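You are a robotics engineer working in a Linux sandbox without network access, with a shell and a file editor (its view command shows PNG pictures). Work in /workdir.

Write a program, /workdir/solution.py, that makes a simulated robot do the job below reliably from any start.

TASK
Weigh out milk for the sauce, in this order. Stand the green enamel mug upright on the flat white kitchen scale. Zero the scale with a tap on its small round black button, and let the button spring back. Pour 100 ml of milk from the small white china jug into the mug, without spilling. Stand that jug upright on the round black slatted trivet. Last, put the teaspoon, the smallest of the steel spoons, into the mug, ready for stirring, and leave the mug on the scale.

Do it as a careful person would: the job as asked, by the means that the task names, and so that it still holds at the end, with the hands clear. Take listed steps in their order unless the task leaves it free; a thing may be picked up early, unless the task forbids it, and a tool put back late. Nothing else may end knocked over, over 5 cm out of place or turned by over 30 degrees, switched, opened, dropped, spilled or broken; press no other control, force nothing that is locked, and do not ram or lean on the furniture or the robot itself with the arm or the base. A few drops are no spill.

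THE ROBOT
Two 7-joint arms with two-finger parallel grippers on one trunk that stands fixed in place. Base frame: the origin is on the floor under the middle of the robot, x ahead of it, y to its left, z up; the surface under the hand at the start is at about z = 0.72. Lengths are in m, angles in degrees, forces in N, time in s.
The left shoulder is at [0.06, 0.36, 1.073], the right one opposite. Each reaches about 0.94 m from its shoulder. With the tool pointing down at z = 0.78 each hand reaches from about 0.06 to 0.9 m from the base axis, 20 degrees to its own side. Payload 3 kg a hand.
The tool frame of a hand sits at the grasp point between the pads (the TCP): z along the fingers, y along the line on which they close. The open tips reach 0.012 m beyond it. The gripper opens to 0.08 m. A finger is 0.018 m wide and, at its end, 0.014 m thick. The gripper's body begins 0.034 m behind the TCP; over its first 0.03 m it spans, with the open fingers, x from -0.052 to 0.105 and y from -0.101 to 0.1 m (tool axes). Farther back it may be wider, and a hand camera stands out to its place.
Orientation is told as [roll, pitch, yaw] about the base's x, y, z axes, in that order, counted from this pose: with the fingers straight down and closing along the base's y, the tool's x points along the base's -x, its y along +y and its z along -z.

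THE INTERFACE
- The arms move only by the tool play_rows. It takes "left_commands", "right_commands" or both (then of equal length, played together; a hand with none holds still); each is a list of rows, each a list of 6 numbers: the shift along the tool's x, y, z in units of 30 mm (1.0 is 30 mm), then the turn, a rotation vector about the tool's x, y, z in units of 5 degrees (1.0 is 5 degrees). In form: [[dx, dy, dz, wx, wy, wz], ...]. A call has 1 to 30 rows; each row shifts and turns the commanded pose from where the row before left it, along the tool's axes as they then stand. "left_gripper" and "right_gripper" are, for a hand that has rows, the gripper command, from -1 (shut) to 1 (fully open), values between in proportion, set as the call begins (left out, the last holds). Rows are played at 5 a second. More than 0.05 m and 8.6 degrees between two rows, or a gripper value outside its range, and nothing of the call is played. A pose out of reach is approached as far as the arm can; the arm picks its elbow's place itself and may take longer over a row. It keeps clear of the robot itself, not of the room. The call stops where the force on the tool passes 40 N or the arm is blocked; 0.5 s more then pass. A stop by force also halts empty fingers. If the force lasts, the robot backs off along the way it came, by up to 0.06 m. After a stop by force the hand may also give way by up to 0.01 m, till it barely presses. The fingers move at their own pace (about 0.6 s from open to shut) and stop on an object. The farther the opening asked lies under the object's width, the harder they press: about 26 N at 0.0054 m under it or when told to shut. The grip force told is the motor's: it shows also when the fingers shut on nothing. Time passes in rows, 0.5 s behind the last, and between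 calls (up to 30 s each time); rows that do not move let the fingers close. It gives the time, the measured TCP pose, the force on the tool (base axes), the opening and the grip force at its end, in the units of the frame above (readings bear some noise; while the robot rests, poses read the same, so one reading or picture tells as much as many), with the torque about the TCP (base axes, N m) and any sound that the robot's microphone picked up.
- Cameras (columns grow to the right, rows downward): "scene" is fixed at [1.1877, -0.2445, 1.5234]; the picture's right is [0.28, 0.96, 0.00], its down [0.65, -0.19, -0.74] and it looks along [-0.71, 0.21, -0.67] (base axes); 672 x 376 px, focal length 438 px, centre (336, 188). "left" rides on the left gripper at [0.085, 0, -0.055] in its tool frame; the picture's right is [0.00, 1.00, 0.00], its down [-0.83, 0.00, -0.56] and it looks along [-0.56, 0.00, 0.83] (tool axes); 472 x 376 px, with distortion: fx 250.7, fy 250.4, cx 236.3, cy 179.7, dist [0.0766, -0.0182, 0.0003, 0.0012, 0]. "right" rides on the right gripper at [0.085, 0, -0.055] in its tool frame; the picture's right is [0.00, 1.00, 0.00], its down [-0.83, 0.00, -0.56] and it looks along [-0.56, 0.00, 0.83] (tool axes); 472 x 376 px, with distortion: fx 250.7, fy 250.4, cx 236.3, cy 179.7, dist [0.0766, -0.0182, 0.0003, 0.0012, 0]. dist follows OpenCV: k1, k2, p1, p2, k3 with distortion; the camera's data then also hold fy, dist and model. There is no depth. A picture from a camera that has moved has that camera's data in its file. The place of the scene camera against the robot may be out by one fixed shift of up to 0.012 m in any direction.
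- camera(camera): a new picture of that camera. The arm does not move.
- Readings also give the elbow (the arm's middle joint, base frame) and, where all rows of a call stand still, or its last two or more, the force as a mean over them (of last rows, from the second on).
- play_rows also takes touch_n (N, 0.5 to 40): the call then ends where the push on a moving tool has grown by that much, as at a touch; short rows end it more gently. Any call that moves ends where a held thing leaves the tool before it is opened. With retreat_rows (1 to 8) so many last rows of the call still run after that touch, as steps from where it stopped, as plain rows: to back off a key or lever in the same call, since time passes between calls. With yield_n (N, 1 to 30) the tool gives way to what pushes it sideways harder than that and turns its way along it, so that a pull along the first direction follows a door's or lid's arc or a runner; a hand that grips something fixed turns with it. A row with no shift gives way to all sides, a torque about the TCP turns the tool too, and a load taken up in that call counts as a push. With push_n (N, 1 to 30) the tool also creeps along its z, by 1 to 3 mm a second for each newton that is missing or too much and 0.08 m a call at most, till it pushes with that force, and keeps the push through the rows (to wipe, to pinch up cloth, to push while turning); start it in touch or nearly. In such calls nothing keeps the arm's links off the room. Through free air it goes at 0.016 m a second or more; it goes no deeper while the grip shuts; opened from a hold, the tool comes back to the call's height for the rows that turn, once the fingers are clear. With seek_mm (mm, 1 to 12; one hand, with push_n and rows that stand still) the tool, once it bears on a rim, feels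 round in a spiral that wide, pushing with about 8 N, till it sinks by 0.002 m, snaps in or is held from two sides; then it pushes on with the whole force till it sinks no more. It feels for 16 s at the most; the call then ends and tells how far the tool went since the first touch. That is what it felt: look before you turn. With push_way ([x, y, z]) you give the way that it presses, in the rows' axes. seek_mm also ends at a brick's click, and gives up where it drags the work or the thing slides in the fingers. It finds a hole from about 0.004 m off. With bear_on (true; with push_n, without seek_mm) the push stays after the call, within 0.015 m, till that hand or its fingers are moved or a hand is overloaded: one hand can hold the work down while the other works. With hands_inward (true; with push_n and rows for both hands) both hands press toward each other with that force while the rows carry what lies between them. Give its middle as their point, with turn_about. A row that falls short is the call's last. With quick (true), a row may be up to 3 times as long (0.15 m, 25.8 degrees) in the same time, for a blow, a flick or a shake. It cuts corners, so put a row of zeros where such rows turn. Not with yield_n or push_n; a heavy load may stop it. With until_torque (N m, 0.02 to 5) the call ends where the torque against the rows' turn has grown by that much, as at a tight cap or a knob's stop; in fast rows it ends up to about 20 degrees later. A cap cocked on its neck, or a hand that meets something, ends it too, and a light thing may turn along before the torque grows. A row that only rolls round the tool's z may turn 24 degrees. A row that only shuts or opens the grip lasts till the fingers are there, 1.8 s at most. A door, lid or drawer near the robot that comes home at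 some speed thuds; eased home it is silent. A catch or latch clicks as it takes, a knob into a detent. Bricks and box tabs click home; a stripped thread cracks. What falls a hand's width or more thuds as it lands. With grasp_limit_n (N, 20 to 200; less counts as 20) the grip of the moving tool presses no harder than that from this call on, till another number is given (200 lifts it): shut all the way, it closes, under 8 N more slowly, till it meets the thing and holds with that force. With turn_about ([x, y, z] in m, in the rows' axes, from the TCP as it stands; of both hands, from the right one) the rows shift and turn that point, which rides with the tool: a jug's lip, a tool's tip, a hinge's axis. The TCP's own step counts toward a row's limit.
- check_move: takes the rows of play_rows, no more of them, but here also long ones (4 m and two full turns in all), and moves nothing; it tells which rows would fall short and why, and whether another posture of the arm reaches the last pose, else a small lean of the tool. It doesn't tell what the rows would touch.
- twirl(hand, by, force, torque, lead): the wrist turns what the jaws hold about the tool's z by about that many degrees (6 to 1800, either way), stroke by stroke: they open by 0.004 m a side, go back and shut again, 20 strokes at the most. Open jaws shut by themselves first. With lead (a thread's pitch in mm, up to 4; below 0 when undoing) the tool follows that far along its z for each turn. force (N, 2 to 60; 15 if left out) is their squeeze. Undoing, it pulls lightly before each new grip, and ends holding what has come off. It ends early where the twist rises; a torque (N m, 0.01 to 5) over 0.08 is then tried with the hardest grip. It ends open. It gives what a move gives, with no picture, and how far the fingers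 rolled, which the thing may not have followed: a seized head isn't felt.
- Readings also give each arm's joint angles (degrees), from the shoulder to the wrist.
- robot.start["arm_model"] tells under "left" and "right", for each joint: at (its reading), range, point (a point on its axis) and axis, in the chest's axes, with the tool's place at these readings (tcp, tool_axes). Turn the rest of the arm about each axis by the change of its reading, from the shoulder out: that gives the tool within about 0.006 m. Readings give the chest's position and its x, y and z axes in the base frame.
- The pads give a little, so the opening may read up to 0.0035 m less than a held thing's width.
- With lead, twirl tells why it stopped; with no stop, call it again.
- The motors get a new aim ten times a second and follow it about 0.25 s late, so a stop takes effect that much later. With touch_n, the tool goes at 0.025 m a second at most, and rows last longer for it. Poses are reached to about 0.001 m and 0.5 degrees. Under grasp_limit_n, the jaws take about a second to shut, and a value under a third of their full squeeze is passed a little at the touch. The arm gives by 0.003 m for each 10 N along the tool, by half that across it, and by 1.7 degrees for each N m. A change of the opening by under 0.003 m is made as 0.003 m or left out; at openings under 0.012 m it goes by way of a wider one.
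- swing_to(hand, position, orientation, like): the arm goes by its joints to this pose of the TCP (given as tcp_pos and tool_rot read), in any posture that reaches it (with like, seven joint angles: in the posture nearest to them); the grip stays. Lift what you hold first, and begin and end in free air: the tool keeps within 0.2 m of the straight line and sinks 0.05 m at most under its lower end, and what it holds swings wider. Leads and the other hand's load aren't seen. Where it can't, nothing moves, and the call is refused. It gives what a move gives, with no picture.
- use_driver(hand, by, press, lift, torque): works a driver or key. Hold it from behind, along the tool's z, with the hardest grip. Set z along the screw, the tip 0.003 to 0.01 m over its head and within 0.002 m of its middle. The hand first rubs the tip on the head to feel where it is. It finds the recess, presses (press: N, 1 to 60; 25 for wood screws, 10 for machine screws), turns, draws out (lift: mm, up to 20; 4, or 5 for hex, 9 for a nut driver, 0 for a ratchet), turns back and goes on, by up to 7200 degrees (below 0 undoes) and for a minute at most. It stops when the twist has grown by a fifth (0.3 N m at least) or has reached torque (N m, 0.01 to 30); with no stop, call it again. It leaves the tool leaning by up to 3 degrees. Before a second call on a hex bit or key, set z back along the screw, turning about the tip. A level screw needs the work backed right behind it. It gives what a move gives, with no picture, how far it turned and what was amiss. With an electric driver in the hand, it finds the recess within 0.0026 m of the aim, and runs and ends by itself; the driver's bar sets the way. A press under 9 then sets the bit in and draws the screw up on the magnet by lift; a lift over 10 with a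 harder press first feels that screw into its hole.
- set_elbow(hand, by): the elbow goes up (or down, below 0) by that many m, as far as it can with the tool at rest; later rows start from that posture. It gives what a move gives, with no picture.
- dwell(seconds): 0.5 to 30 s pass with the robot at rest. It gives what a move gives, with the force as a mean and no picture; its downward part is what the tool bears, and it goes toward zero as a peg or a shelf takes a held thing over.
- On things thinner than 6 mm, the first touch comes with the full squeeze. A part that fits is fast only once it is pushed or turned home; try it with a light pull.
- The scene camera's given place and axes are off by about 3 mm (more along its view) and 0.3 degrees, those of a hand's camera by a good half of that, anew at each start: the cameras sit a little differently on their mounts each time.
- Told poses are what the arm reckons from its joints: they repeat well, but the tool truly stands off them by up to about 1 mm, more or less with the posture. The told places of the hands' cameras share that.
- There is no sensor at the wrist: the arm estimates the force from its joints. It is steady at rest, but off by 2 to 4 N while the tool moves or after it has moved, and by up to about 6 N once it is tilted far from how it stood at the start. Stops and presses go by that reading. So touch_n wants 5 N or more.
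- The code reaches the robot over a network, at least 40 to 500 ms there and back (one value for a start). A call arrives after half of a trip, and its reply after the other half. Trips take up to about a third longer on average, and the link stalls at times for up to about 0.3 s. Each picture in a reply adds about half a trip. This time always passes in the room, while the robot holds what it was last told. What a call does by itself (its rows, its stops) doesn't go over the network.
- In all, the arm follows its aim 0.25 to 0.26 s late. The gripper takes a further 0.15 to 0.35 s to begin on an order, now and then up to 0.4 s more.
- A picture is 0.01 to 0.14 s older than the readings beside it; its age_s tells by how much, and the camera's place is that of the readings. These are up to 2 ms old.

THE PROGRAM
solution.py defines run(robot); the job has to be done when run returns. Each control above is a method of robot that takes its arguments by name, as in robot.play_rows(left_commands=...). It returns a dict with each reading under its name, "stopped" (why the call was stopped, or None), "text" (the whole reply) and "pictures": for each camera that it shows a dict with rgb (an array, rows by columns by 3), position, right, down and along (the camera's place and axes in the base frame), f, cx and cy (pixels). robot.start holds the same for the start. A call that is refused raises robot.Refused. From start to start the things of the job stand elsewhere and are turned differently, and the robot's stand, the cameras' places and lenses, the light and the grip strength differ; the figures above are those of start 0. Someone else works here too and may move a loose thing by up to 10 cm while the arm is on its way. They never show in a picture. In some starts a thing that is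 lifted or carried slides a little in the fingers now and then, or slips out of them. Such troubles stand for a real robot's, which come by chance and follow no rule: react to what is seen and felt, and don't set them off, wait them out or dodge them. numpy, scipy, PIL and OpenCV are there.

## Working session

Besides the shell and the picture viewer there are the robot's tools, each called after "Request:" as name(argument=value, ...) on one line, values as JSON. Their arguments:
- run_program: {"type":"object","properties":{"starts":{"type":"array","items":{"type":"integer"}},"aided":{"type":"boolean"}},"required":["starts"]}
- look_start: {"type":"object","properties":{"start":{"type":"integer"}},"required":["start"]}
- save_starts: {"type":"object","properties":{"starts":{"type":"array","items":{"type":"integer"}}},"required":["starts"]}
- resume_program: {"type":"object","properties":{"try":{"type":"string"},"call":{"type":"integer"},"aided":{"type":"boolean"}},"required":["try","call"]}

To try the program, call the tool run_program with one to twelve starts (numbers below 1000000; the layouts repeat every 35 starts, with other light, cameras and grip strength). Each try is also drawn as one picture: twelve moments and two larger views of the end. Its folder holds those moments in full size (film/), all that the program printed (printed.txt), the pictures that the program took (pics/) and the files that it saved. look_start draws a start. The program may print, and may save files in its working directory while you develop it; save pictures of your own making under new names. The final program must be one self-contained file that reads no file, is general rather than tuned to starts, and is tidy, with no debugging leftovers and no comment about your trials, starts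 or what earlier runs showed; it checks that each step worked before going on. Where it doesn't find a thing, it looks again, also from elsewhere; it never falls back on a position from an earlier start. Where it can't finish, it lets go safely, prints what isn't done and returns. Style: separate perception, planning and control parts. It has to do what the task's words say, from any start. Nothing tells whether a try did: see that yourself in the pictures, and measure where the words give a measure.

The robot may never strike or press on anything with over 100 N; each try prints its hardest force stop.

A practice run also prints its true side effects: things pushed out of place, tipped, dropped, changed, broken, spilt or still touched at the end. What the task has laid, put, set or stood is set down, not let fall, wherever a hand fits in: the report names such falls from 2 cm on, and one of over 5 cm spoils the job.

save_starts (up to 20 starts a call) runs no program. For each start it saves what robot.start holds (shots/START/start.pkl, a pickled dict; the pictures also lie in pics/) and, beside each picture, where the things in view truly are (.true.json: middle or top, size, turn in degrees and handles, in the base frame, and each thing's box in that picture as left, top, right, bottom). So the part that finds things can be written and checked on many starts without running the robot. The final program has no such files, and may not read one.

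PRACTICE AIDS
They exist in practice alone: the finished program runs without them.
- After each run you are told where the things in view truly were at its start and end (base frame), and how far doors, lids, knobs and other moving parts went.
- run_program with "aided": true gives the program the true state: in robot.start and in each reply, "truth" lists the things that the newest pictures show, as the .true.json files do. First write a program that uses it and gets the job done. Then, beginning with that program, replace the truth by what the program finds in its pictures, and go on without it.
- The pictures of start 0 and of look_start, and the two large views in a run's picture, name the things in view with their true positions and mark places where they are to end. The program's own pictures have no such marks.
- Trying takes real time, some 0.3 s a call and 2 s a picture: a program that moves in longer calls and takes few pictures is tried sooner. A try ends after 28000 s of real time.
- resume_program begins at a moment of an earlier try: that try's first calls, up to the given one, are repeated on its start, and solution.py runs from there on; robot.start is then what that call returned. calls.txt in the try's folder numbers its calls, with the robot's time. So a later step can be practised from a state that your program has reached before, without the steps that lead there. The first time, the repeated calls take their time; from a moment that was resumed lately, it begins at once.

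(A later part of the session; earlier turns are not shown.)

View /workdir/view/a.png

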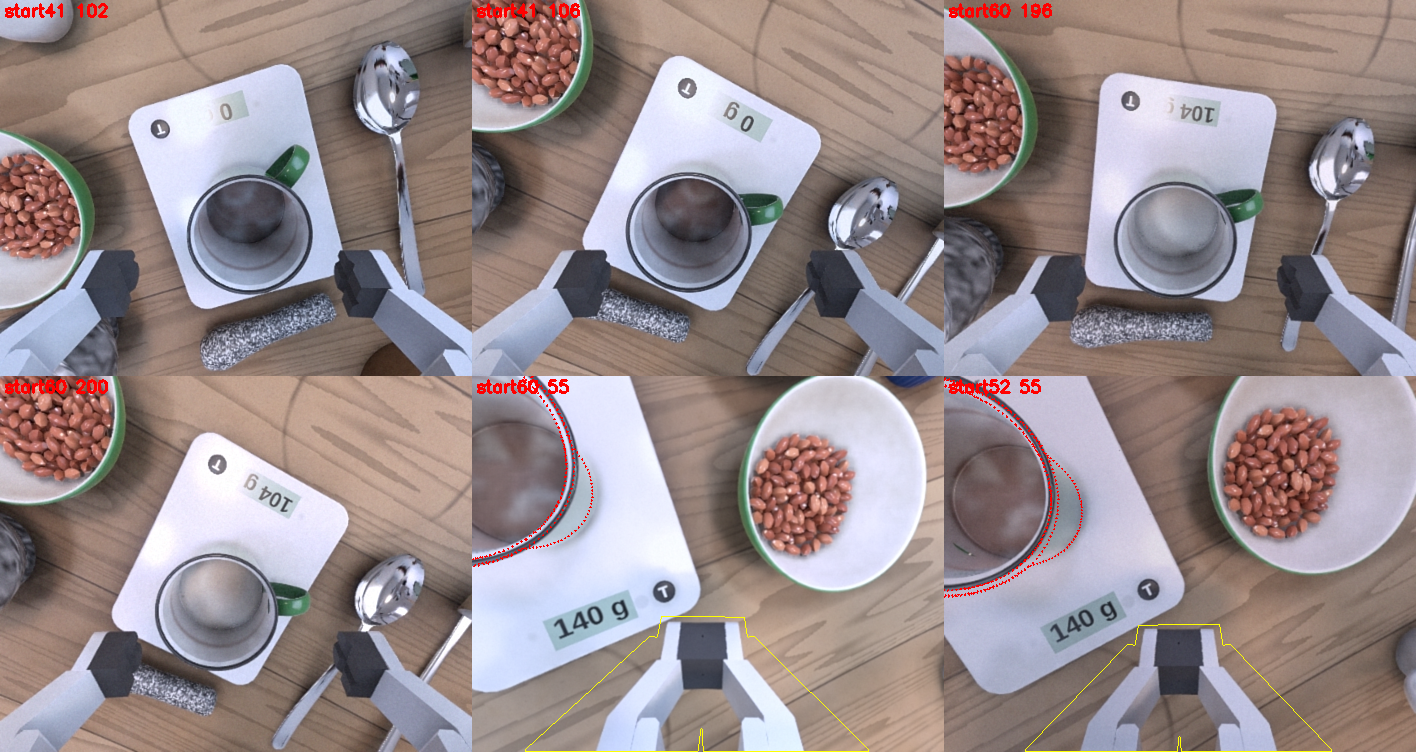

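```bash
cd /workdir; cat /tmp/a.txt | tail -40; wc -l src/*.py; cat build.sh; ls runs 2>/dev/null | head; ls
```

```text
  199 src/a_head.py
  310 src/b1_see.py
   94 src/b2_relief.py
   61 src/b3_display.py
   64 src/b4_scene.py
  454 src/c_plan.py
   98 src/d1_rig.py
  271 src/d2_work.py
  210 src/d3_job.py
 1761 total
#!/bin/bash
# build.sh dev | final
cd /workdir
if [ "$1" = dev ]; then cat src/*.py dev/truthlib.py dev/wrap.py > solution.py; else cat src/*.py > solution.py; fi
python -c "import ast;ast.parse(open('solution.py').read())" && wc -l solution.py
003_start0
004_start9
005_start9
006_start13
007_start0
007_start14
007_start17
007_start2
007_start20
007_start22
build.sh
dev
pics
runs
shots
solution.py
src
start0
view
```

```bash
cd /workdir; cat src/a_head.py src/b1_see.py
```

```text
"""Weigh out milk: mug onto the scale, tare, pour 100 ml, jug onto the trivet, teaspoon into the mug.

A pose is [x, y, z, roll, pitch, yaw] in the base frame, in metres and degrees. A thing's frame
sits in the middle of its foot with z up; x points to the mug's handle, the jug's spout, the
spoon's bowl and away from the scale's display. The hand's frame sits at the TCP with z toward
the wrist and the camera on its -x side.
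"""
from collections import namedtuple
from contextlib import suppress
from functools import cache
from itertools import product

import cv2
import numpy as np
from scipy import ndimage
from scipy.interpolate import CubicSpline, interp1d
from scipy.spatial import cKDTree
from scipy.spatial.transform import Rotation

# ======================================================================================
# Dimensions and geometry
# ======================================================================================

SIDES = ("left", "right")
TABLE = 0.72
MILK_GRAMS = 103  # 100 ml at 1.03 g/ml

MUG_WALL, MUG_RIM, MUG_HEIGHT, MUG_FLOOR = 0.040, 0.043, 0.080, 0.003
MUG_HANDLE = [(0.040, 0.066), (0.052, 0.070), (0.064, 0.067), (0.072, 0.057), (0.073, 0.047),
              (0.067, 0.035), (0.054, 0.026), (0.040, 0.023)]
JUG_PROFILE = [(0.028, 0.0), (0.0335, 0.016), (0.0375, 0.035), (0.0355, 0.052), (0.031, 0.070),
               (0.0295, 0.080), (0.030, 0.090), (0.031, 0.100)]
JUG_HANDLE = [(-0.030, 0.083), (-0.044, 0.087), (-0.058, 0.083), (-0.068, 0.074), (-0.071, 0.063),
              (-0.066, 0.048), (-0.053, 0.034), (-0.037, 0.029)]
JUG_LIP = np.array([0.040, 0.0, 0.100])
# Along the spoon: x, half width, height.
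SPOON_PROFILE = np.array([
    (-0.070, 0.0030, 0.001), (-0.066, 0.0045, 0.001), (-0.045, 0.0040, 0.003), (-0.010, 0.0028, 0.009),
    (0.015, 0.0022, 0.013), (0.023, 0.0030, 0.012), (0.028, 0.0085, 0.012), (0.036, 0.0128, 0.012),
    (0.046, 0.0143, 0.012), (0.056, 0.0128, 0.012), (0.064, 0.0090, 0.012), (0.070, 0.0020, 0.012)])
SCALE_HALF, SCALE_CORNER, SCALE_HEIGHT = (0.110, 0.085), 0.018, 0.018
SCALE_PAN = np.array([0.018, 0.0, SCALE_HEIGHT])
SCALE_BUTTON = np.array([-0.086, -0.055, SCALE_HEIGHT + 0.003])
SCALE_DISPLAY = np.array([-0.086, 0.0, SCALE_HEIGHT])
DISPLAY_HALF = (0.012, 0.030)
TRIVET_RADIUS, TRIVET_HEIGHT = 0.090, 0.018

TOOL_AXES = np.diag([-1.0, 1.0, -1.0])  # the robot's tool axes in the hand's frame
CAMERA_PLACE = np.array([-0.085, 0.0, 0.055])
CAMERA_SLANT = 34.2
FINGER_REACH = 0.012
FULL_OPENING = 0.08
UP = np.array([0.0, 0.0, 1.0])


class Setback(Exception):
    """Something is not as expected; the step is to be taken up again."""


class Unfinished(Exception):
    """A step cannot be completed."""


def make_pose(position, roll=0.0, pitch=0.0, yaw=0.0):
    return np.array([*position, roll, pitch, yaw], float)


def axes(pose):
    """Rotation matrices of one pose or of an array of poses."""
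    angles = np.radians(np.asarray(pose)[..., 3:])
    (cr, cp, cy), (sr, sp, sy) = np.moveaxis(np.cos(angles), -1, 0), np.moveaxis(np.sin(angles), -1, 0)
    cells = [cy * cp, cy * sp * sr - sy * cr, cy * sp * cr + sy * sr,
             sy * cp, sy * sp * sr + cy * cr, sy * sp * cr - cy * sr,
             -sp, cp * sr, cp * cr]
    return np.stack(cells, -1).reshape(angles.shape[:-1] + (3, 3))


def pose_from(position, matrix):
    angles = [np.arctan2(matrix[..., 2, 1], matrix[..., 2, 2]), -np.arcsin(np.clip(matrix[..., 2, 0], -1, 1)),
              np.arctan2(matrix[..., 1, 0], matrix[..., 0, 0])]
    return np.concatenate([position, np.degrees(np.stack(angles, -1))], -1)


def to_world(pose, points):
    return np.asarray(points) @ axes(pose).T + pose[:3]


def compose(outer, inner):
    """A pose given in the frame of another, or of each of an array of others, in the base frame."""
    turn = axes(outer)
    return pose_from(outer[..., :3] + turn @ inner[:3], turn @ axes(inner))


def invert(pose):
    back = axes(pose).T
    return pose_from(-back @ pose[:3], back)


def raised(pose, by):
    return pose + [0, 0, by, 0, 0, 0]


def at_height(pose, z):
    return raised(pose, z - pose[2])


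def wrap(angle):
    return (angle + 180.0) % 360.0 - 180.0


def heading(angle):
    angle = np.radians(angle)
    return np.stack([np.cos(angle), np.sin(angle), np.zeros_like(angle)], -1)


def bearing(vector):
    return np.degrees(np.arctan2(vector[1], vector[0]))


def flat_distance(a, b):
    return np.hypot(a[0] - b[0], a[1] - b[1])


def angle_between(a, b):
    """Angle between the orientations of two poses."""
    return np.degrees(np.arccos(np.clip((np.trace(axes(a).T @ axes(b)) - 1) / 2, -1, 1)))


def near(a, b, distance, angle):
    return np.linalg.norm(a[:3] - b[:3]) <= distance and angle_between(a, b) <= angle


def tilt_of(pose):
    return np.degrees(np.arccos(np.clip(axes(pose)[2, 2], -1, 1)))


def unwrapped(poses):
    """The poses as an array in which each angle follows the one before it the short way."""
    path = np.array(poses, float)
    path[1:, 3:] = path[0, 3:] + np.cumsum(wrap(np.diff(path[:, 3:], axis=0)), axis=0)
    return path


def ring(radius, z, count=36):
    return radius * heading(np.arange(count) * 360.0 / count) + z * UP


def box_points(xs, ys, zs, spacing=0.008):
    """Points that cover the sides and the underside of a box."""
    ticks = [np.linspace(a, b, int(np.ceil(abs(b - a) / spacing)) + 1) for a, b in (xs, ys, zs)]
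    points = np.array(list(product(*ticks)))
    return points[np.isin(points[:, 0], xs) | np.isin(points[:, 1], ys) | (points[:, 2] == zs[0])]


def finger_points(opening):
    inner = opening / 2
    one = np.vstack([box_points((-0.009, 0.009), (inner, inner + 0.014), (-FINGER_REACH, 0.012)),
                     box_points((-0.011, 0.011), (inner + 0.002, inner + 0.026), (0.016, 0.035))])
    return np.vstack([one, one * [1, -1, 1]])


def jug_ring(radius, z, count=36):
    """A level section of the jug's outside, drawn out to the spout near the top."""
    angles = wrap(np.arange(count) * 360.0 / count)
    spout = (JUG_LIP[0] - JUG_PROFILE[-1][0]) * np.clip((z - 0.078) / 0.022, 0, 1)
    return (radius + spout * np.exp(-(np.abs(angles) / 24.0) ** 1.6))[:, None] * heading(angles) + z * UP


def handle_points(curve, half_width):
    return np.array([(x, y, z) for x, z in curve for y in (-half_width, half_width)])


HAND_BODY = np.vstack([box_points((-0.031, 0.031), (-0.103, 0.103), (0.035, 0.105), 0.012),
                       box_points((0.031, 0.052), (-0.021, 0.021), (0.043, 0.081)),
                       box_points((-0.106, -0.068), (-0.016, 0.016), (0.036, 0.082), 0.012),
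                       box_points((-0.068, -0.031), (-0.006, 0.006), (0.062, 0.095), 0.012),
                       ring(0.05, 0.14, 12), ring(0.055, 0.2, 12)])
# The solid parts of each thing that is carried, as points in its own frame.
SOLIDS = {
    "mug": np.vstack([ring(MUG_WALL, 0), ring(MUG_RIM, MUG_HEIGHT), handle_points(MUG_HANDLE, 0.008)]),
    "jug": np.vstack([jug_ring(np.interp(z, *np.array(JUG_PROFILE).T[::-1]), z, 24)
                      for z in np.linspace(0, 0.1, 15)] + [handle_points(JUG_HANDLE, 0.008)]),
    "spoon": np.vstack([SPOON_PROFILE * [1, side, 1] for side in (-1, 1)] + [[0.046, 0, 0]]),
}

# Discs (x, radius, height) that cover each thing, seen from above.
FOOTPRINTS = {
    "mug": [(0, MUG_RIM, MUG_HEIGHT), (0.050, 0.012, 0.074), (0.066, 0.012, 0.07)],
    "jug": [(0, 0.039, 0.1), (-0.046, 0.012, 0.092), (-0.064, 0.012, 0.087)],
    "spoon": [(x, 0.008, 0.012) for x in np.arange(-0.065, 0.03, 0.01)] + [(0.048, 0.02, 0.014)],
    "scale": [(x, SCALE_HALF[1] + 0.005, SCALE_HEIGHT) for x in (-0.035, 0, 0.035)],
    "trivet": [(0, TRIVET_RADIUS, TRIVET_HEIGHT)],
}
# Discs (radius, height over the thing's foot) that cover a carried thing and the hand, seen from below.
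UNDERSIDES = {
    "mug": [(0.045, 0), (0.08, 0.02), (0.12, 0.045), (0.15, 0.085)],
    "jug": [(0.042, 0), (0.078, 0.024), (0.115, 0.115)],
    "spoon": [(0.08, 0), (0.155, 0.025)],
}


# ======================================================================================
# Perception
# ======================================================================================

class View:
    """A picture from a hand's camera, with the geometry to look up points of the room in it."""

    def __init__(self, picture, hand, opening, camera_offset=(0, 0, 0)):
        self.origin = picture["position"] + axes(hand) @ camera_offset
        self.axes = np.array([picture[name] for name in ("right", "down", "along")], float)
        self.focal = np.array([picture["f"], picture.get("fy", picture["f"])], float)
        self.centre = np.array([picture["cx"], picture["cy"]], float) - 0.5
        self.lens = [float(k) for k in picture.get("dist", np.zeros(5))]
        self.rgb = np.asarray(picture["rgb"], np.float32)
        red, green, blue = np.moveaxis(np.log(cv2.GaussianBlur(self.rgb, (0, 0), 0.6) + 6), 2, 0)
        shown = np.ones(red.shape, np.float32)
        for side, piece in product((1, -1), FINGER_PIECES):
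            corners = self.project(to_world(hand, (piece + [0, opening / 2, 0]) * [1, side, 1]))
            cv2.fillConvexPoly(shown, cv2.convexHull(corners.round().astype(np.int32)), 0)
        # Coolness, greenness and lightness; their differences do not depend on the light's colour.
        self.tones = np.dstack([blue - red, green - (red + blue) / 2, (red + green + blue) / 3,
                                cv2.erode(shown, np.ones((5, 5)))])
        self.wood = self._find_wood()

    def _find_wood(self):
        """Mask of the bare table top, which is the warmest of the tones that cover much of it."""
        tones = self.sample(self.tones, Relief.places[60:150:2, 40:260:2] + TABLE * UP).reshape(-1, 4)
        tones = tones if tones[:, 3].sum() > 600 else self.tones[::4, ::4].reshape(-1, 4)
        tones = tones[tones[:, 3] > 0.999]
        typical = np.median(tones[np.abs(tones[:, 0] - np.percentile(tones[:, 0], 30)) < 0.07], axis=0)
        cool, green, light, _ = np.moveaxis(cv2.GaussianBlur(self.tones, (0, 0), 0.7) - typical, 2, 0)
        return ((cool > -0.24) & (cool < 0.14) & (np.abs(green) < 0.07) & (light > -0.9)).astype(np.float32)

    def project(self, points):
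        local = ((points - self.origin) @ self.axes.T).astype(np.float32)
        x, y = np.moveaxis(np.clip(local[..., :2] / np.maximum(local[..., 2:], 1e-3), -1.3, 1.3), -1, 0)
        k1, k2, p1, p2, k3 = self.lens
        rr = x * x + y * y
        gain = 1 + rr * (k1 + rr * (k2 + rr * k3)) + 2 * (p1 * y + p2 * x)
        return (np.stack([x * gain + p2 * rr, y * gain + p1 * rr], -1) * self.focal + self.centre).astype(np.float32)

    def sample(self, image, points):
        """The image's values at a two-dimensional array of points; zero outside the picture."""
        return cv2.remap(image, self.project(points), None, cv2.INTER_LINEAR)

    def silhouette(self, things, balls=()):
        """Mask of the pixels that the things and the balls (centre, radius) cover, with a margin."""
        shapes = [to_world(pose, outline.pieces) for kind, pose in things.items() for outline in OUTLINES[kind]]
        shapes += [[centre + radius * BALL] for centre, radius in balls if (centre - self.origin) @ self.axes[2] > radius]
        mask = np.zeros(self.wood.shape, np.uint8)
        for shape in shapes:
            for piece in self.project(np.array(shape)):
                cv2.fillConvexPoly(mask, cv2.convexHull(piece.round().astype(np.int32)), 1)
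        return cv2.dilate(mask, np.ones((9, 9))) > 0

    def hide(self, things, balls=()):
        """Leave what the things and the balls cover out of all further look-ups."""
        self.tones[self.silhouette(things, balls), 3] = 0

    def verdicts(self, things):
        """For each pixel: -1 for bare table, 1 for clutter, 0 for the fingers and the known things."""
        other = ndimage.binary_opening(self.wood < 0.5, np.ones((2, 2)))
        other |= ndimage.binary_fill_holes(ndimage.binary_closing(other, iterations=2))
        return (np.where(other, ~self.silhouette(things), -1) * (self.tones[..., 3] > 0.5)).astype(np.float32)

    def pixel_size(self, point):
        return np.linalg.norm(point[:3] - self.origin) / self.focal[0]

    def outline(self, pieces, spacing):
        """Points on the outline of a union of convex pieces, and the outward directions there."""
        local = (pieces - self.origin) @ self.axes.T
        depth = np.maximum(local[..., 2], 0.01)
        flat = np.clip(local[..., :2] / depth[..., None], -3, 3)
        low, high = np.clip([flat.min((0, 1)), flat.max((0, 1))], -1.1, 1.1)
        zoom = 400 / max((high - low).max(), 0.01)
        canvas = np.zeros((408, 408), np.uint8)
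        for piece in ((flat - low) * zoom + 4) * 16:
            cv2.fillConvexPoly(canvas, cv2.convexHull(piece.astype(np.int32)), 1, shift=4)
        step = max(2, int(spacing / depth.mean() * zoom))
        found = [np.zeros((0, 4))]
        for chain in cv2.findContours(canvas, cv2.RETR_LIST, cv2.CHAIN_APPROX_NONE)[0]:
            chain = chain[:, 0]
            along = (np.roll(chain, -4, 0) - np.roll(chain, 4, 0))[::step]
            if len(chain) > 30:
                found.append(np.c_[(chain[::step] - 4) / zoom + low, -along[:, 1], along[:, 0]])
        found = np.vstack(found)
        nearest = cKDTree(flat.reshape(-1, 2)).query(found[:, :2])[1]
        points = np.c_[found[:, :2], np.ones(len(found))] * depth.reshape(-1, 1)[nearest]
        outward = found[:, 2:] / np.maximum(np.linalg.norm(found[:, 2:], axis=1, keepdims=True), 1e-6)
        return points @ self.axes + self.origin, outward @ self.axes[:2]


def joined(sections):
    """Convex pieces that link each section of a shape to the next."""
    return np.array([np.vstack(pair) for pair in zip(sections, sections[1:])])


def strap(curve, half_width, half_thickness):
    """Pieces of a handle that follows a curve in the x-z plane."""
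    curve = np.array(curve)
    knots = np.arange(len(curve))
    path = CubicSpline(knots, curve)(np.linspace(0, knots[-1], 2 * len(curve)))
    blob = np.array([(x, y, z) for x, z in half_thickness * ring(1, 0, 12)[:, :2] for y in (-half_width, half_width, 0)])
    return joined([blob + [x, 0, z] for x, z in path])


def slab(half, corner, low, high):
    arcs = ring(1, 0, 36) @ axes(make_pose((0, 0, 0), yaw=5)).T
    rim = corner * arcs + np.sign(arcs) * [half[0] - corner, half[1] - corner, 0]
    rim = np.vstack([np.linspace(a, b, 6, endpoint=False) for a, b in zip(rim, np.roll(rim, -1, 0))])
    return joined([rim + low * UP, rim + high * UP])


def hoop(radius, z, thickness):
    section = thickness * ring(1, 0, 12)[:, [0, 2, 1]] + [radius, 0, z]
    return joined([to_world(make_pose((0, 0, 0), yaw=yaw), section) for yaw in range(0, 361, 10)])


BALL = np.vstack([ring(np.sqrt(1 - z * z), z, 10) for z in (-0.9, -0.5, 0, 0.5, 0.9)])
OPEN_PAD = np.array(list(product((-0.0062, 0.0082), (0.0395, 0.0501), (-0.0118, 0.0047))))
FINGER_PIECES = [np.array(list(product((-0.009, 0.009), (0, 0.015), (-0.011, 0.012)))),
                 np.array([(x, y, z) for x in (-0.012, 0.012)
                           for y, z in ((0, 0.008), (0.017, 0), (0.031, 0.035), (0.033, 0.07), (0.003, 0.07))])]

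# How tones rise from outside an outline to inside it: weights of coolness, greenness, lightness.
PALE, DARK, GREEN, ENAMEL, STEEL, SHADED, GLASS = np.array(
    [(4, 0, 1.5), (1, 0, -4), (1, 7, -0.8), (3, -10, 1.5), (6, 0, 0), (0, 0, -6), (5, 10, -4)], float)

# An outline is that of some convex pieces, with the tone step across it, how deep inside that tone
# is probed, and its share of the score. A beacon has pairs of points in and around a thing that
# serve from any side, about the point at x, and place it to within the slack.
Outline = namedtuple("Outline", "pieces tone depth share")
Beacon = namedtuple("Beacon", "x inside outside tone slack")
OUTLINES = {
    "mug": [Outline(np.vstack([joined([ring(MUG_WALL - 0.003, 0), ring(MUG_WALL, 0.006), ring(MUG_WALL, 0.04),
                                       ring(MUG_WALL, MUG_HEIGHT - 0.004), ring(MUG_RIM + 0.001, MUG_HEIGHT - 0.001)]),
                               strap(MUG_HANDLE, 0.006, 0.0012)]), GREEN, 0.003, 0.45),
            Outline(hoop(MUG_RIM, MUG_HEIGHT - 0.0007, 0.0014), DARK, 0.0014, 0.25),
            Outline(ring(MUG_RIM - 0.0014, MUG_HEIGHT)[None], ENAMEL, 0.008, 0.3)],
    "jug": [Outline(np.vstack([joined([jug_ring(radius, z) for radius, z in JUG_PROFILE]),
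                               strap(JUG_HANDLE, 0.006, 0.0045)]), PALE, 0.004, 0.85),
            Outline(jug_ring(JUG_PROFILE[-1][0] - 0.003, 0.1)[None], SHADED, 0.002, 0.15)],
    "spoon": [Outline(joined([ring(1, 0, 8)[:, [2, 0, 1]] * [0, half, 0.001] + [x, 0, z] for x, half, z in part]),
                      STEEL, 0.002, 0.5) for part in (SPOON_PROFILE[:6], SPOON_PROFILE[5:])],
    "scale": [Outline(slab(SCALE_HALF, SCALE_CORNER, 0.004, SCALE_HEIGHT), PALE, 0.012, 0.76),
              Outline((SCALE_BUTTON + ring(0.009, -0.0005))[None], DARK, 0.002, 0.12),
              Outline(SCALE_DISPLAY + slab(DISPLAY_HALF, 0.001, 0, 0), GLASS, 0.002, 0.12)],
    "trivet": [Outline(joined([ring(TRIVET_RADIUS, z, 72) for z in (TRIVET_HEIGHT - 0.006, TRIVET_HEIGHT)]),
                       DARK, 0.006, 1.0)],
    "pads": [Outline(np.array([OPEN_PAD, OPEN_PAD * [1, -1, 1]]), SHADED / 2, 0.003, 1.0)],
}
BEACONS = {
    "mug": Beacon(0, np.vstack([ring(*at, 12) for at in ((0.037, 0.008), (0.04, 0.04), (0.04, 0.065), (0.043, 0.079))]),
                  np.vstack([ring(*at, 12) for at in ((0.062, 0.0), (0.062, 0.04), (0.062, 0.085), (0.03, 0.08))]),
                  np.array([1.5, 7.0, -1.5]), 0.02),
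    "jug": Beacon(0, np.vstack([ring(0.026, z, 10) for z in (0.02, 0.05, 0.09)]),
                  np.vstack([ring(0.056, z, 10) for z in (0.0, 0.05, 0.11)]), PALE, 0.018),
    "spoon": Beacon(0.046, np.vstack([ring(0.004, 0.01, 8), ring(0.009, 0.01, 16)]), ring(0.029, 0.005, 24),
                    STEEL, 0.01),
    "scale": Beacon(0, np.vstack([ring(0.035, 0.018, 8), ring(0.072, 0.018, 16)]), ring(0.135, 0.0, 24), PALE, 0.036),
    "trivet": Beacon(0, ring(0.084, 0.016, 24), ring(0.105, 0.0, 24), DARK, 0.015),
}
Sighting = namedtuple("Sighting", "score pose")
UNSEEN = Sighting(0.0, np.zeros(6))


def best_of(sightings):
    return max(sightings, key=lambda sighting: sighting.score)


def contrast(view, inside, outside, weights):
    """For each row of point pairs: summed agreement with the expected tone steps, and pairs seen."""
    inner, outer = view.sample(view.tones, inside), view.sample(view.tones, outside)
    seen = np.minimum(inner[..., 3], outer[..., 3]) > 0.999
    return (np.tanh((inner - outer)[..., :3] @ weights) * seen).sum(-1), seen.sum(-1)


def outline_votes(kind, views, pose, reach, frame, shifts):
    """For each outline: its share, and for each shift its agreement and the part seen, in whole outlines."""
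    turns = axes(frame) @ axes(shifts) @ axes(frame).T
    pivots = to_world(frame, shifts[:, :3])[:, None]
    for pieces, weights, depth, share in OUTLINES[kind]:
        votes, most = np.zeros((2, len(shifts))), 1
        for view in views:
            points, outward = view.outline(to_world(pose, pieces), max(0.002, reach / 2, 2.5 * view.pixel_size(pose)))
            if len(points):
                width = max(reach, 1.2 * view.pixel_size(pose))
                pair = [(points + by * outward - frame[:3]) @ turns.transpose(0, 2, 1) + pivots
                        for by in (-min(width, depth), width)]
                votes += contrast(view, *pair, weights)
                most = max(most, len(points))
        yield share, *votes / most


def outline_scores(kind, views, pose, reach, frame=None, shifts=np.zeros((1, 6))):
    """How well the thing's outlines lie on edges, for each shift of its pose within the frame.

    An outline is marked down if much of it is out of view.
    """
    votes = outline_votes(kind, views, pose, reach, pose if frame is None else frame, shifts)
    return sum(share * agreement / np.maximum(seen, 0.65) for share, agreement, seen in votes)


def glimpse(kind, view, pose):
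    """Scores of just the part of a thing that is in view, at its pose and elsewhere, and that part's size."""
    offsets = np.array(list(product(np.linspace(-0.09, 0.09, 49), repeat=2)))
    here = np.hypot(*offsets.T) < 0.012
    votes = outline_votes(kind, [view], pose, 0.004, pose, np.pad(offsets, ((0, 0), (0, 4))))
    agreement, seen = sum(share * np.array(pair) for share, *pair in votes)
    part = seen[here].mean()
    scores = agreement / np.maximum(seen, max(part, 0.1))
    return scores[here].max(), scores[~here].max(), part


def fit(kind, views, pose, frame=None, free=(0, 1, 5), span=(0.012, 12.0), rounds=4):
    """Slide and turn a pose, along the free coordinates of a frame, till its outlines fit best."""
    free = free[:2] if kind == "trivet" else free
    grid = np.array(list(product(np.linspace(-1, 1, 7), repeat=len(free))))
    shifts = np.zeros((len(grid), 6))
    shifts[:, free] = grid * np.repeat(span, 3)[list(free)]
    for stage in range(rounds):
        pivot = pose if frame is None else frame
        scaled = shifts / 2.2 ** stage
        scores = outline_scores(kind, views, pose, max(0.0012, span[0] / 2.5 / 2 ** stage), pivot, scaled)
        weights = np.exp((scores - scores.max()) / 0.01)
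        pose = compose(compose(pivot, weights @ scaled / weights.sum()), compose(invert(pivot), pose))
    return Sighting(outline_scores(kind, views, pose, 0.002)[0], pose)


def beacons(kind, views, foot, centre, half, count):
    """The likeliest places for a thing within a box."""
    beacon = BEACONS[kind]
    xs, ys = (c + np.arange(-h, h, 0.005 if kind == "spoon" else 0.008) for c, h in zip(centre, half))
    places = np.array(list(product(xs, ys, [foot])))
    agreement, seen = np.zeros((2, len(places)))
    for view, part in product(views, np.array_split(np.arange(len(places)), len(places) // 8000 + 1)):
        outside = places[part, None] + beacon.outside
        more, pairs = contrast(view, places[part, None] + beacon.inside, outside, beacon.tone)
        agreement[part] += more * (view.sample(view.wood, outside).mean(1) ** 2 if kind == "spoon" else 1)
        seen[part] += pairs
    scores = (agreement / (seen + 0.3 * len(beacon.inside))).reshape(len(xs), len(ys))
    peaks = np.flatnonzero((scores == ndimage.maximum_filter(scores, 7)) & (scores > 0.1))
    return places[peaks[np.argsort(-scores.flat[peaks])[:count]]]


def best_turns(kind, views, place, slack, count):
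    """The best rough poses of a thing with its beacon near a place, each turned another way."""
    shifts = np.array([make_pose((x, y, 0)) for x, y in product(np.linspace(-slack, slack, 5), repeat=2)])
    poses = [make_pose(place - BEACONS[kind].x * heading(yaw), yaw=yaw)
             for yaw in np.arange(0.0, 360, {"trivet": 360, "spoon": 8}.get(kind, 12))]
    table = np.array([outline_scores(kind, views, pose, slack / 2, pose, shifts) for pose in poses])
    scores = table.max(1)
    scores[scores < ndimage.maximum_filter1d(scores, 5, mode="wrap")] = -1
    return [compose(poses[i], shifts[table[i].argmax()]) for i in np.argsort(-scores)[:count]]


def vetted(kind, views, sighting):
    """Mark down a teaspoon without bare table beyond both its ends: it may be part of a larger spoon."""
    if kind != "spoon":
        return sighting
    beyond = to_world(sighting.pose, [[(end * x, 0, 0.005) for x in (0.078, 0.084, 0.09)] for end in (-1, 1)])
    covered = np.mean([view.sample(view.tones, beyond)[..., 3] * (1 - view.sample(view.wood, beyond)) for view in views], 0)
    return sighting._replace(score=sighting.score * (1 - 0.5 * covered.mean(1).max()))


def corroborated(kind, views, sighting):
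    """Score a sighting by the two views that show it best, allowing each camera a small error of its own."""
    scores = sorted(vetted(kind, [view], fit(kind, [view], sighting.pose, span=(0.003, 2.0), rounds=2)).score
                    for view in views)
    return sighting._replace(score=np.mean(scores[-2:]))


def search(kind, views, foot=TABLE, centre=(0.58, 0.0), half=(0.42, 0.66), count=8):
    """The best fit of a thing that stands within a box, turned any way."""
    beacon, rough, sightings = BEACONS[kind], [], [UNSEEN]
    for place in beacons(kind, views, foot, centre, half, count):
        showing = [view for view in views if view.sample(view.tones, place + ring(0.03, 0.02, 6)[None])[..., 3].any()]
        pose = best_turns(kind, showing, place, beacon.slack, 1)[0]
        rough.append((vetted(kind, showing, fit(kind, showing, pose, span=(0.6 * beacon.slack, 9.0), rounds=3)), showing))
    for sighting, showing in sorted(rough, key=lambda pair: -pair[0].score)[:3]:
        turns = best_turns(kind, showing, to_world(sighting.pose, [beacon.x, 0, 0]), 0.006, 2)
        sighting = best_of(vetted(kind, showing, fit(kind, showing, pose, span=(0.008, 9.0))) for pose in turns)
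        sightings.append(corroborated(kind, views, sighting))
    return best_of(sightings)


def camera_offset(picture, hand, elsewhere):
    """How far, in the hand's frame, a camera sits from its told place, going by the open finger pads.

    A second picture, taken elsewhere, makes up for dark things behind the dark pads.
    """
    view = View(dict(picture, rgb=np.maximum(picture["rgb"], elsewhere["rgb"])), hand, FULL_OPENING)
    view.tones[..., 3] = 1
    pads = fit("pads", [view], hand, free=(0, 1, 2), rounds=5)
    return -to_world(invert(hand), pads.pose[:3]) * (pads.score > 0.5)


def fit_hold(kind, view, hand, hold, margin):
    """The hand's pose in the frame of the thing it holds, which may have slid or swung between the pads.

    A change counts only if it betters the score by the margin.
    """
    expected = compose(hand, invert(hold))
    best = Sighting(outline_scores(kind, [view], expected, 0.002)[0] + margin, expected)
    for swing in (0, -16, 16):
        start = compose(compose(hand, make_pose((0, 0, 0), pitch=swing)), invert(hold))
        best = best_of([best, fit(kind, [view], start, hand, (0, 2, 4), (0.009, 12.0), 5)])
    return Sighting(best.score, compose(invert(best.pose), hand))
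```

```bash
cd /workdir; cat src/b2_relief.py src/b3_display.py src/b4_scene.py
```

```text
class Relief:
    """Heights of what stands on the table, and where its top is bare."""

    CELL = 0.005
    CORNER = np.array([0.1, -0.8])
    SHAPE = (200, 320)
    CLEARANCE = 0.02  # under what is carried
    ROUTE_LEGS = 10
    places = np.dstack([*(np.indices(SHAPE) * CELL + CORNER[:, None, None]), np.zeros(SHAPE)])

    def __init__(self, heights, clear):
        self.heights, self.clear = heights, clear

    @classmethod
    def cells(cls, points):
        index = np.round((np.asarray(points)[..., :2] - cls.CORNER) / cls.CELL).astype(int)
        return tuple(np.moveaxis(np.clip(index, 0, np.array(cls.SHAPE) - 1), -1, 0))

    def with_things(self, things):
        """A copy that also holds the given things, with sloping margins around everything."""
        heights, clear = self.heights.copy(), self.clear.copy()
        for kind, pose in sorted(things.items(), key=lambda item: item[1][2]):
            local = (self.places - pose[:3] * [1, 1, 0]) @ axes(make_pose((0, 0, 0), yaw=pose[5]))
            for x, radius, top in FOOTPRINTS[kind]:
                inside = np.hypot(local[..., 0] - x, local[..., 1]) < radius
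                heights[inside], clear[inside] = pose[2] + top, False
        offsets = np.hypot(*(np.indices((9, 9)) - 4)) * self.CELL
        return Relief(ndimage.grey_dilation(heights, structure=-4 * np.maximum(0, offsets - 0.003)), clear)

    def gap(self, points):
        """Least height of the points over what is under them."""
        return (points[:, 2] - self.heights[self.cells(points)]).min()

    @cache
    def floor(self, kind):
        """The height at which a thing, turned any way, can be carried over each cell."""
        tops = np.maximum(self.heights, TABLE + 0.03 * ~ndimage.binary_closing(self.clear, iterations=2))
        spans = [(2 * round(radius / self.CELL) + 1, height) for radius, height in UNDERSIDES[kind]]
        return self.CLEARANCE + np.max([cv2.dilate(tops, cv2.getStructuringElement(cv2.MORPH_ELLIPSE, (span, span)))
                                        - height for span, height in spans], 0)

    @cache
    def routes(self, kind, start, end):
        """Costs and waypoints of the straight way, and of a bent one if that stays lower and over bare table."""
        shares, way = np.linspace(0, 1, 4 * self.ROUTE_LEGS + 1)[:, None], np.subtract(end, start)
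        routes = []
        for bend in (0, -0.12, 0.12, -0.25, 0.25, -0.4, 0.4):
            line = start + shares * way + bend * np.sin(np.pi * shares) * np.cross(UP, way)
            line[:, 2] = ndimage.maximum_filter1d(self.floor(kind)[self.cells(line)], 9)
            cost = 20 * (line[:, 2].mean() - TABLE) + 1 - self.clear[self.cells(line)].mean() + abs(bend)
            routes.append((cost, line[::4]))
        return [routes[i] for i in {0, np.argmin([cost for cost, _ in routes])}]

    def free_spots(self, radius):
        """Places on a coarse grid with bare table all around."""
        room = ndimage.distance_transform_edt(ndimage.binary_closing(self.clear)) * self.CELL
        return self.places[::8, ::8][room[::8, ::8] > radius] + TABLE * UP


class Carver:
    """Builds the relief of the clutter: the space through which no view sees bare table."""

    LEVELS = TABLE + np.arange(0.0, 0.091, 0.01)

    def __init__(self, views, things):
        ground = Relief.places + TABLE * UP
        shown = sum(view.sample(view.tones, ground)[..., 3] > 0.999 for view in views)
        bare = sum(view.sample(view.wood * view.tones[..., 3], ground) > 0.5 for view in views)
        broad = ndimage.binary_opening(bare > 0.74 * shown, iterations=5)
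        parts = ndimage.label(broad)[0]
        largest = np.argwhere(parts == np.bincount(parts[broad], minlength=1).argmax())
        hull = cv2.convexHull(largest[:, ::-1].astype(np.int32))
        self.top = cv2.fillConvexPoly(np.zeros(Relief.SHAPE, np.uint8), hull, 1) > 0
        self.inland = ndimage.binary_erosion(np.maximum.accumulate(self.top), iterations=8, border_value=1)
        self.free, self.filled = np.zeros((2, len(self.LEVELS), *Relief.SHAPE))
        for view in views:
            self.add(view, things)

    def add(self, view, things):
        verdicts = view.verdicts(things)
        for free, filled, z in zip(self.free, self.filled, self.LEVELS):
            points = Relief.places + z * UP
            behind = view.origin + (points - view.origin) * (view.origin[2] - TABLE) / max(view.origin[2] - z, 0.01)
            votes = view.sample(verdicts, points)
            free += votes < -0.9
            filled += (votes > 0.1) & self.inland[Relief.cells(behind)]

    def relief(self):
        solid = (self.filled > 1 + 3 * self.free) & self.inland
        heights = np.where(solid, self.LEVELS[:, None, None] + 0.01, TABLE).max(0)
        heights = ndimage.grey_opening(heights, 3)
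        return Relief(heights, self.top & (self.filled[0] <= 1.5 * self.free[0]) & (heights <= TABLE))


class Display:
    """Reads the scale by matching its display against drawings of all the numbers it may show."""

    VALUES = np.arange(-20, 400)
    PIXEL, SHAPE, LEEWAY = 0.0005, (44, 112), 11
    UNIT, BASELINE = 0.000217, -26  # of the glyphs' coordinates
    TEXT_WIDTH = 0.0515  # longer texts are shrunk to this
    # Each glyph's width and its strokes, as x, y, x, y, ...
    GLYPHS = {
        "0": (55.6, [28, 64, 41, 57, 45, 34, 41, 12, 28, 5, 15, 12, 11, 34, 15, 57, 28, 64]),
        "1": (55.6, [12, 51, 30, 63], [30, 63, 30, 6], [11, 5, 48, 5]),
        "2": (55.6, [11, 52, 17, 61, 28, 64, 39, 60, 43, 50, 38, 38, 25, 27, 14, 16, 10, 6], [10, 5, 47, 5]),
        "3": (55.6, [11, 53, 17, 61, 28, 64, 39, 61, 43, 51, 38, 41, 24, 36],
              [24, 35, 39, 31, 45, 20, 39, 8, 28, 5, 16, 8, 10, 17]),
        "4": (55.6, [39, 5, 39, 64], [36, 63, 7, 20], [7, 19, 50, 19]),
        "5": (55.6, [45, 63, 15, 63], [15, 63, 13, 35], [13, 35, 29, 41, 41, 36, 45, 23, 40, 9, 28, 5, 16, 8, 11, 15]),
        "6": (55.6, [43, 57, 30, 64, 17, 58, 11, 40, 11, 25, 16, 10, 29, 5, 41, 10, 45, 22, 41, 35, 29, 40, 12, 31]),
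        "7": (55.6, [9, 63, 45, 63], [45, 62, 32, 40, 24, 21, 22, 5]),
        "8": (55.6, [28, 37, 15, 42, 12, 52, 17, 62, 28, 65, 39, 62, 44, 52, 41, 42, 28, 37],
              [28, 36, 14, 31, 10, 20, 15, 8, 28, 4, 41, 8, 46, 20, 42, 31, 28, 36]),
        "9": (55.6, [12, 12, 26, 5, 39, 11, 45, 29, 45, 44, 39, 59, 27, 64, 15, 59, 10, 46, 15, 33, 26, 28, 44, 37]),
        "g": (61.1, [46, 36, 28, 49, 15, 42, 11, 27, 15, 12, 28, 5, 46, 18],
              [48, 48, 48, 24, 47, 1, 43, -11, 31, -16, 19, -14, 14, -8]),
        "-": (33.3, [10, 26, 24, 26]),
        " ": (27.8,),
    }

    def __init__(self):
        curves = {sign: [CubicSpline(np.linspace(0, 1, len(s) // 2), np.reshape(s, (-1, 2)))(np.linspace(0, 1, 30))
                         for s in strokes] for sign, (_, *strokes) in self.GLYPHS.items()}
        self.patterns = self._normalised(np.array([self._drawing(f"{value} g", curves) for value in self.VALUES]))

    def _drawing(self, text, curves):
        canvas = np.zeros(np.multiply(self.SHAPE, 4), np.uint8)
        width = sum(self.GLYPHS[sign][0] for sign in text)
        zoom = min(self.UNIT, self.TEXT_WIDTH / width) * 4 / self.PIXEL
        pen = np.array([-width / 2, self.BASELINE])
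        for sign in text:
            lines = [(pen + curve) * [zoom, -zoom] + np.divide(canvas.shape[::-1], 2) for curve in curves[sign]]
            cv2.polylines(canvas, [line.astype(np.int32) for line in lines], False, 255, round(12 * zoom))
            pen[0] += self.GLYPHS[sign][0]
        small = cv2.resize(canvas, self.SHAPE[::-1], interpolation=cv2.INTER_AREA)
        return cv2.GaussianBlur(small.astype(np.float32), (0, 0), 1.3)

    @staticmethod
    def _normalised(images):
        rows = images.reshape(-1, images.shape[-2] * images.shape[-1])
        rows = rows - rows.mean(1, keepdims=True)
        return rows / np.maximum(np.linalg.norm(rows, axis=1, keepdims=True), 1e-6)

    def read(self, view, scale):
        """The grams shown, or None if the display is not legible."""
        shape = np.add(self.SHAPE, 2 * self.LEEWAY)
        down, right = (np.indices(shape) - (shape[:, None, None] - 1) / 2) * self.PIXEL
        grey = view.sample(view.rgb, to_world(scale, SCALE_DISPLAY + np.dstack([-down, -right, 0 * down]))).mean(2)
        ink = 1 - grey / np.maximum(ndimage.grey_closing(grey, 13), 1)
        windows = self._normalised(np.lib.stride_tricks.sliding_window_view(ink, self.SHAPE))
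        scores = (windows @ self.patterns.T).max(0)
        return int(self.VALUES[scores.argmax()]) if scores.max() > 0.85 else None


class Scene:
    """What is known about the things of the job and the clutter around them."""

    # Least scores at which a fit is believed where the thing is expected, at which it is believed
    # anywhere else, and at which no better one is sought.
    LIKELY = {"mug": 0.36, "jug": 0.45, "spoon": 0.5, "scale": 0.5, "trivet": 0.45}
    CLEAR = {"mug": 0.45, "jug": 0.55, "spoon": 0.58, "scale": 0.6, "trivet": 0.62}
    SURE = {"mug": 0.5, "jug": 0.7, "spoon": 0.72, "scale": 0.7, "trivet": 0.65}
    BASES = {"scale": SCALE_HEIGHT, "trivet": TRIVET_HEIGHT}

    def __init__(self):
        self.things = {}
        self.missing = ["scale", "trivet", "mug", "jug", "spoon"]
        self.carver = None

    def find_missing(self, views, bars):
        """Search the whole table for the missing things."""
        for kind in list(self.missing):
            self._adopt(kind, self._search(kind, views), bars[kind])
        if not self.missing and self.carver is None:
            self.carver = Carver(views, self.things)

    def track(self, kind, view):
        """Find a thing again at or near its last place; if the view does not show it, it is missing."""
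        last = self.things[kind]
        sighting = fit(kind, [view], last)
        if sighting.score < self.SURE[kind]:
            nearby = self._search(kind, [view], centre=last[:2], half=(0.16, 0.16), count=4)
            sighting = nearby if nearby.score > sighting.score + 0.04 else sighting
        bars = self.LIKELY if flat_distance(sighting.pose, last) < 0.02 else self.CLEAR
        return self._adopt(kind, sighting, bars[kind])

    def in_place(self, kind, view):
        """Whether a thing is still at its place, going by the part in view; None if that is too small."""
        here, elsewhere, part = glimpse(kind, view, self.things[kind])
        return bool(here > max(0.85 * self.LIKELY[kind], elsewhere - 0.04)) if part > 0.15 else None

    def carries(self, base, pose):
        """Whether something at this pose stands on the scale or the trivet."""
        return any(flat_distance(pose, to_world(self.things[base], [x, 0, 0])) < radius - 0.01
                   for x, radius, _ in FOOTPRINTS[base])

    def relief(self, without=None):
        return self.carver.relief().with_things({kind: pose for kind, pose in self.things.items() if kind != without})

    def _search(self, kind, views, **box):
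        """The best fit of a thing on the bare table within a box, or on the scale or the trivet."""
        sightings = [search(kind, views, **box)]
        for base, height in self.BASES.items():
            if kind in SOLIDS and base in self.things:
                on_base = search(kind, views, TABLE + height, self.things[base][:2], (0.09, 0.09), 3)
                sightings = [sighting for sighting in sightings if not self.carries(base, sighting.pose)]
                sightings.append(on_base if self.carries(base, on_base.pose) else UNSEEN)
        return best_of(sightings)

    def _adopt(self, kind, sighting, bar):
        self.missing = [other for other in self.missing if other != kind]
        if sighting.score >= bar:
            self.things[kind] = sighting.pose
        else:
            self.missing.append(kind)
        return sighting.score >= bar
```

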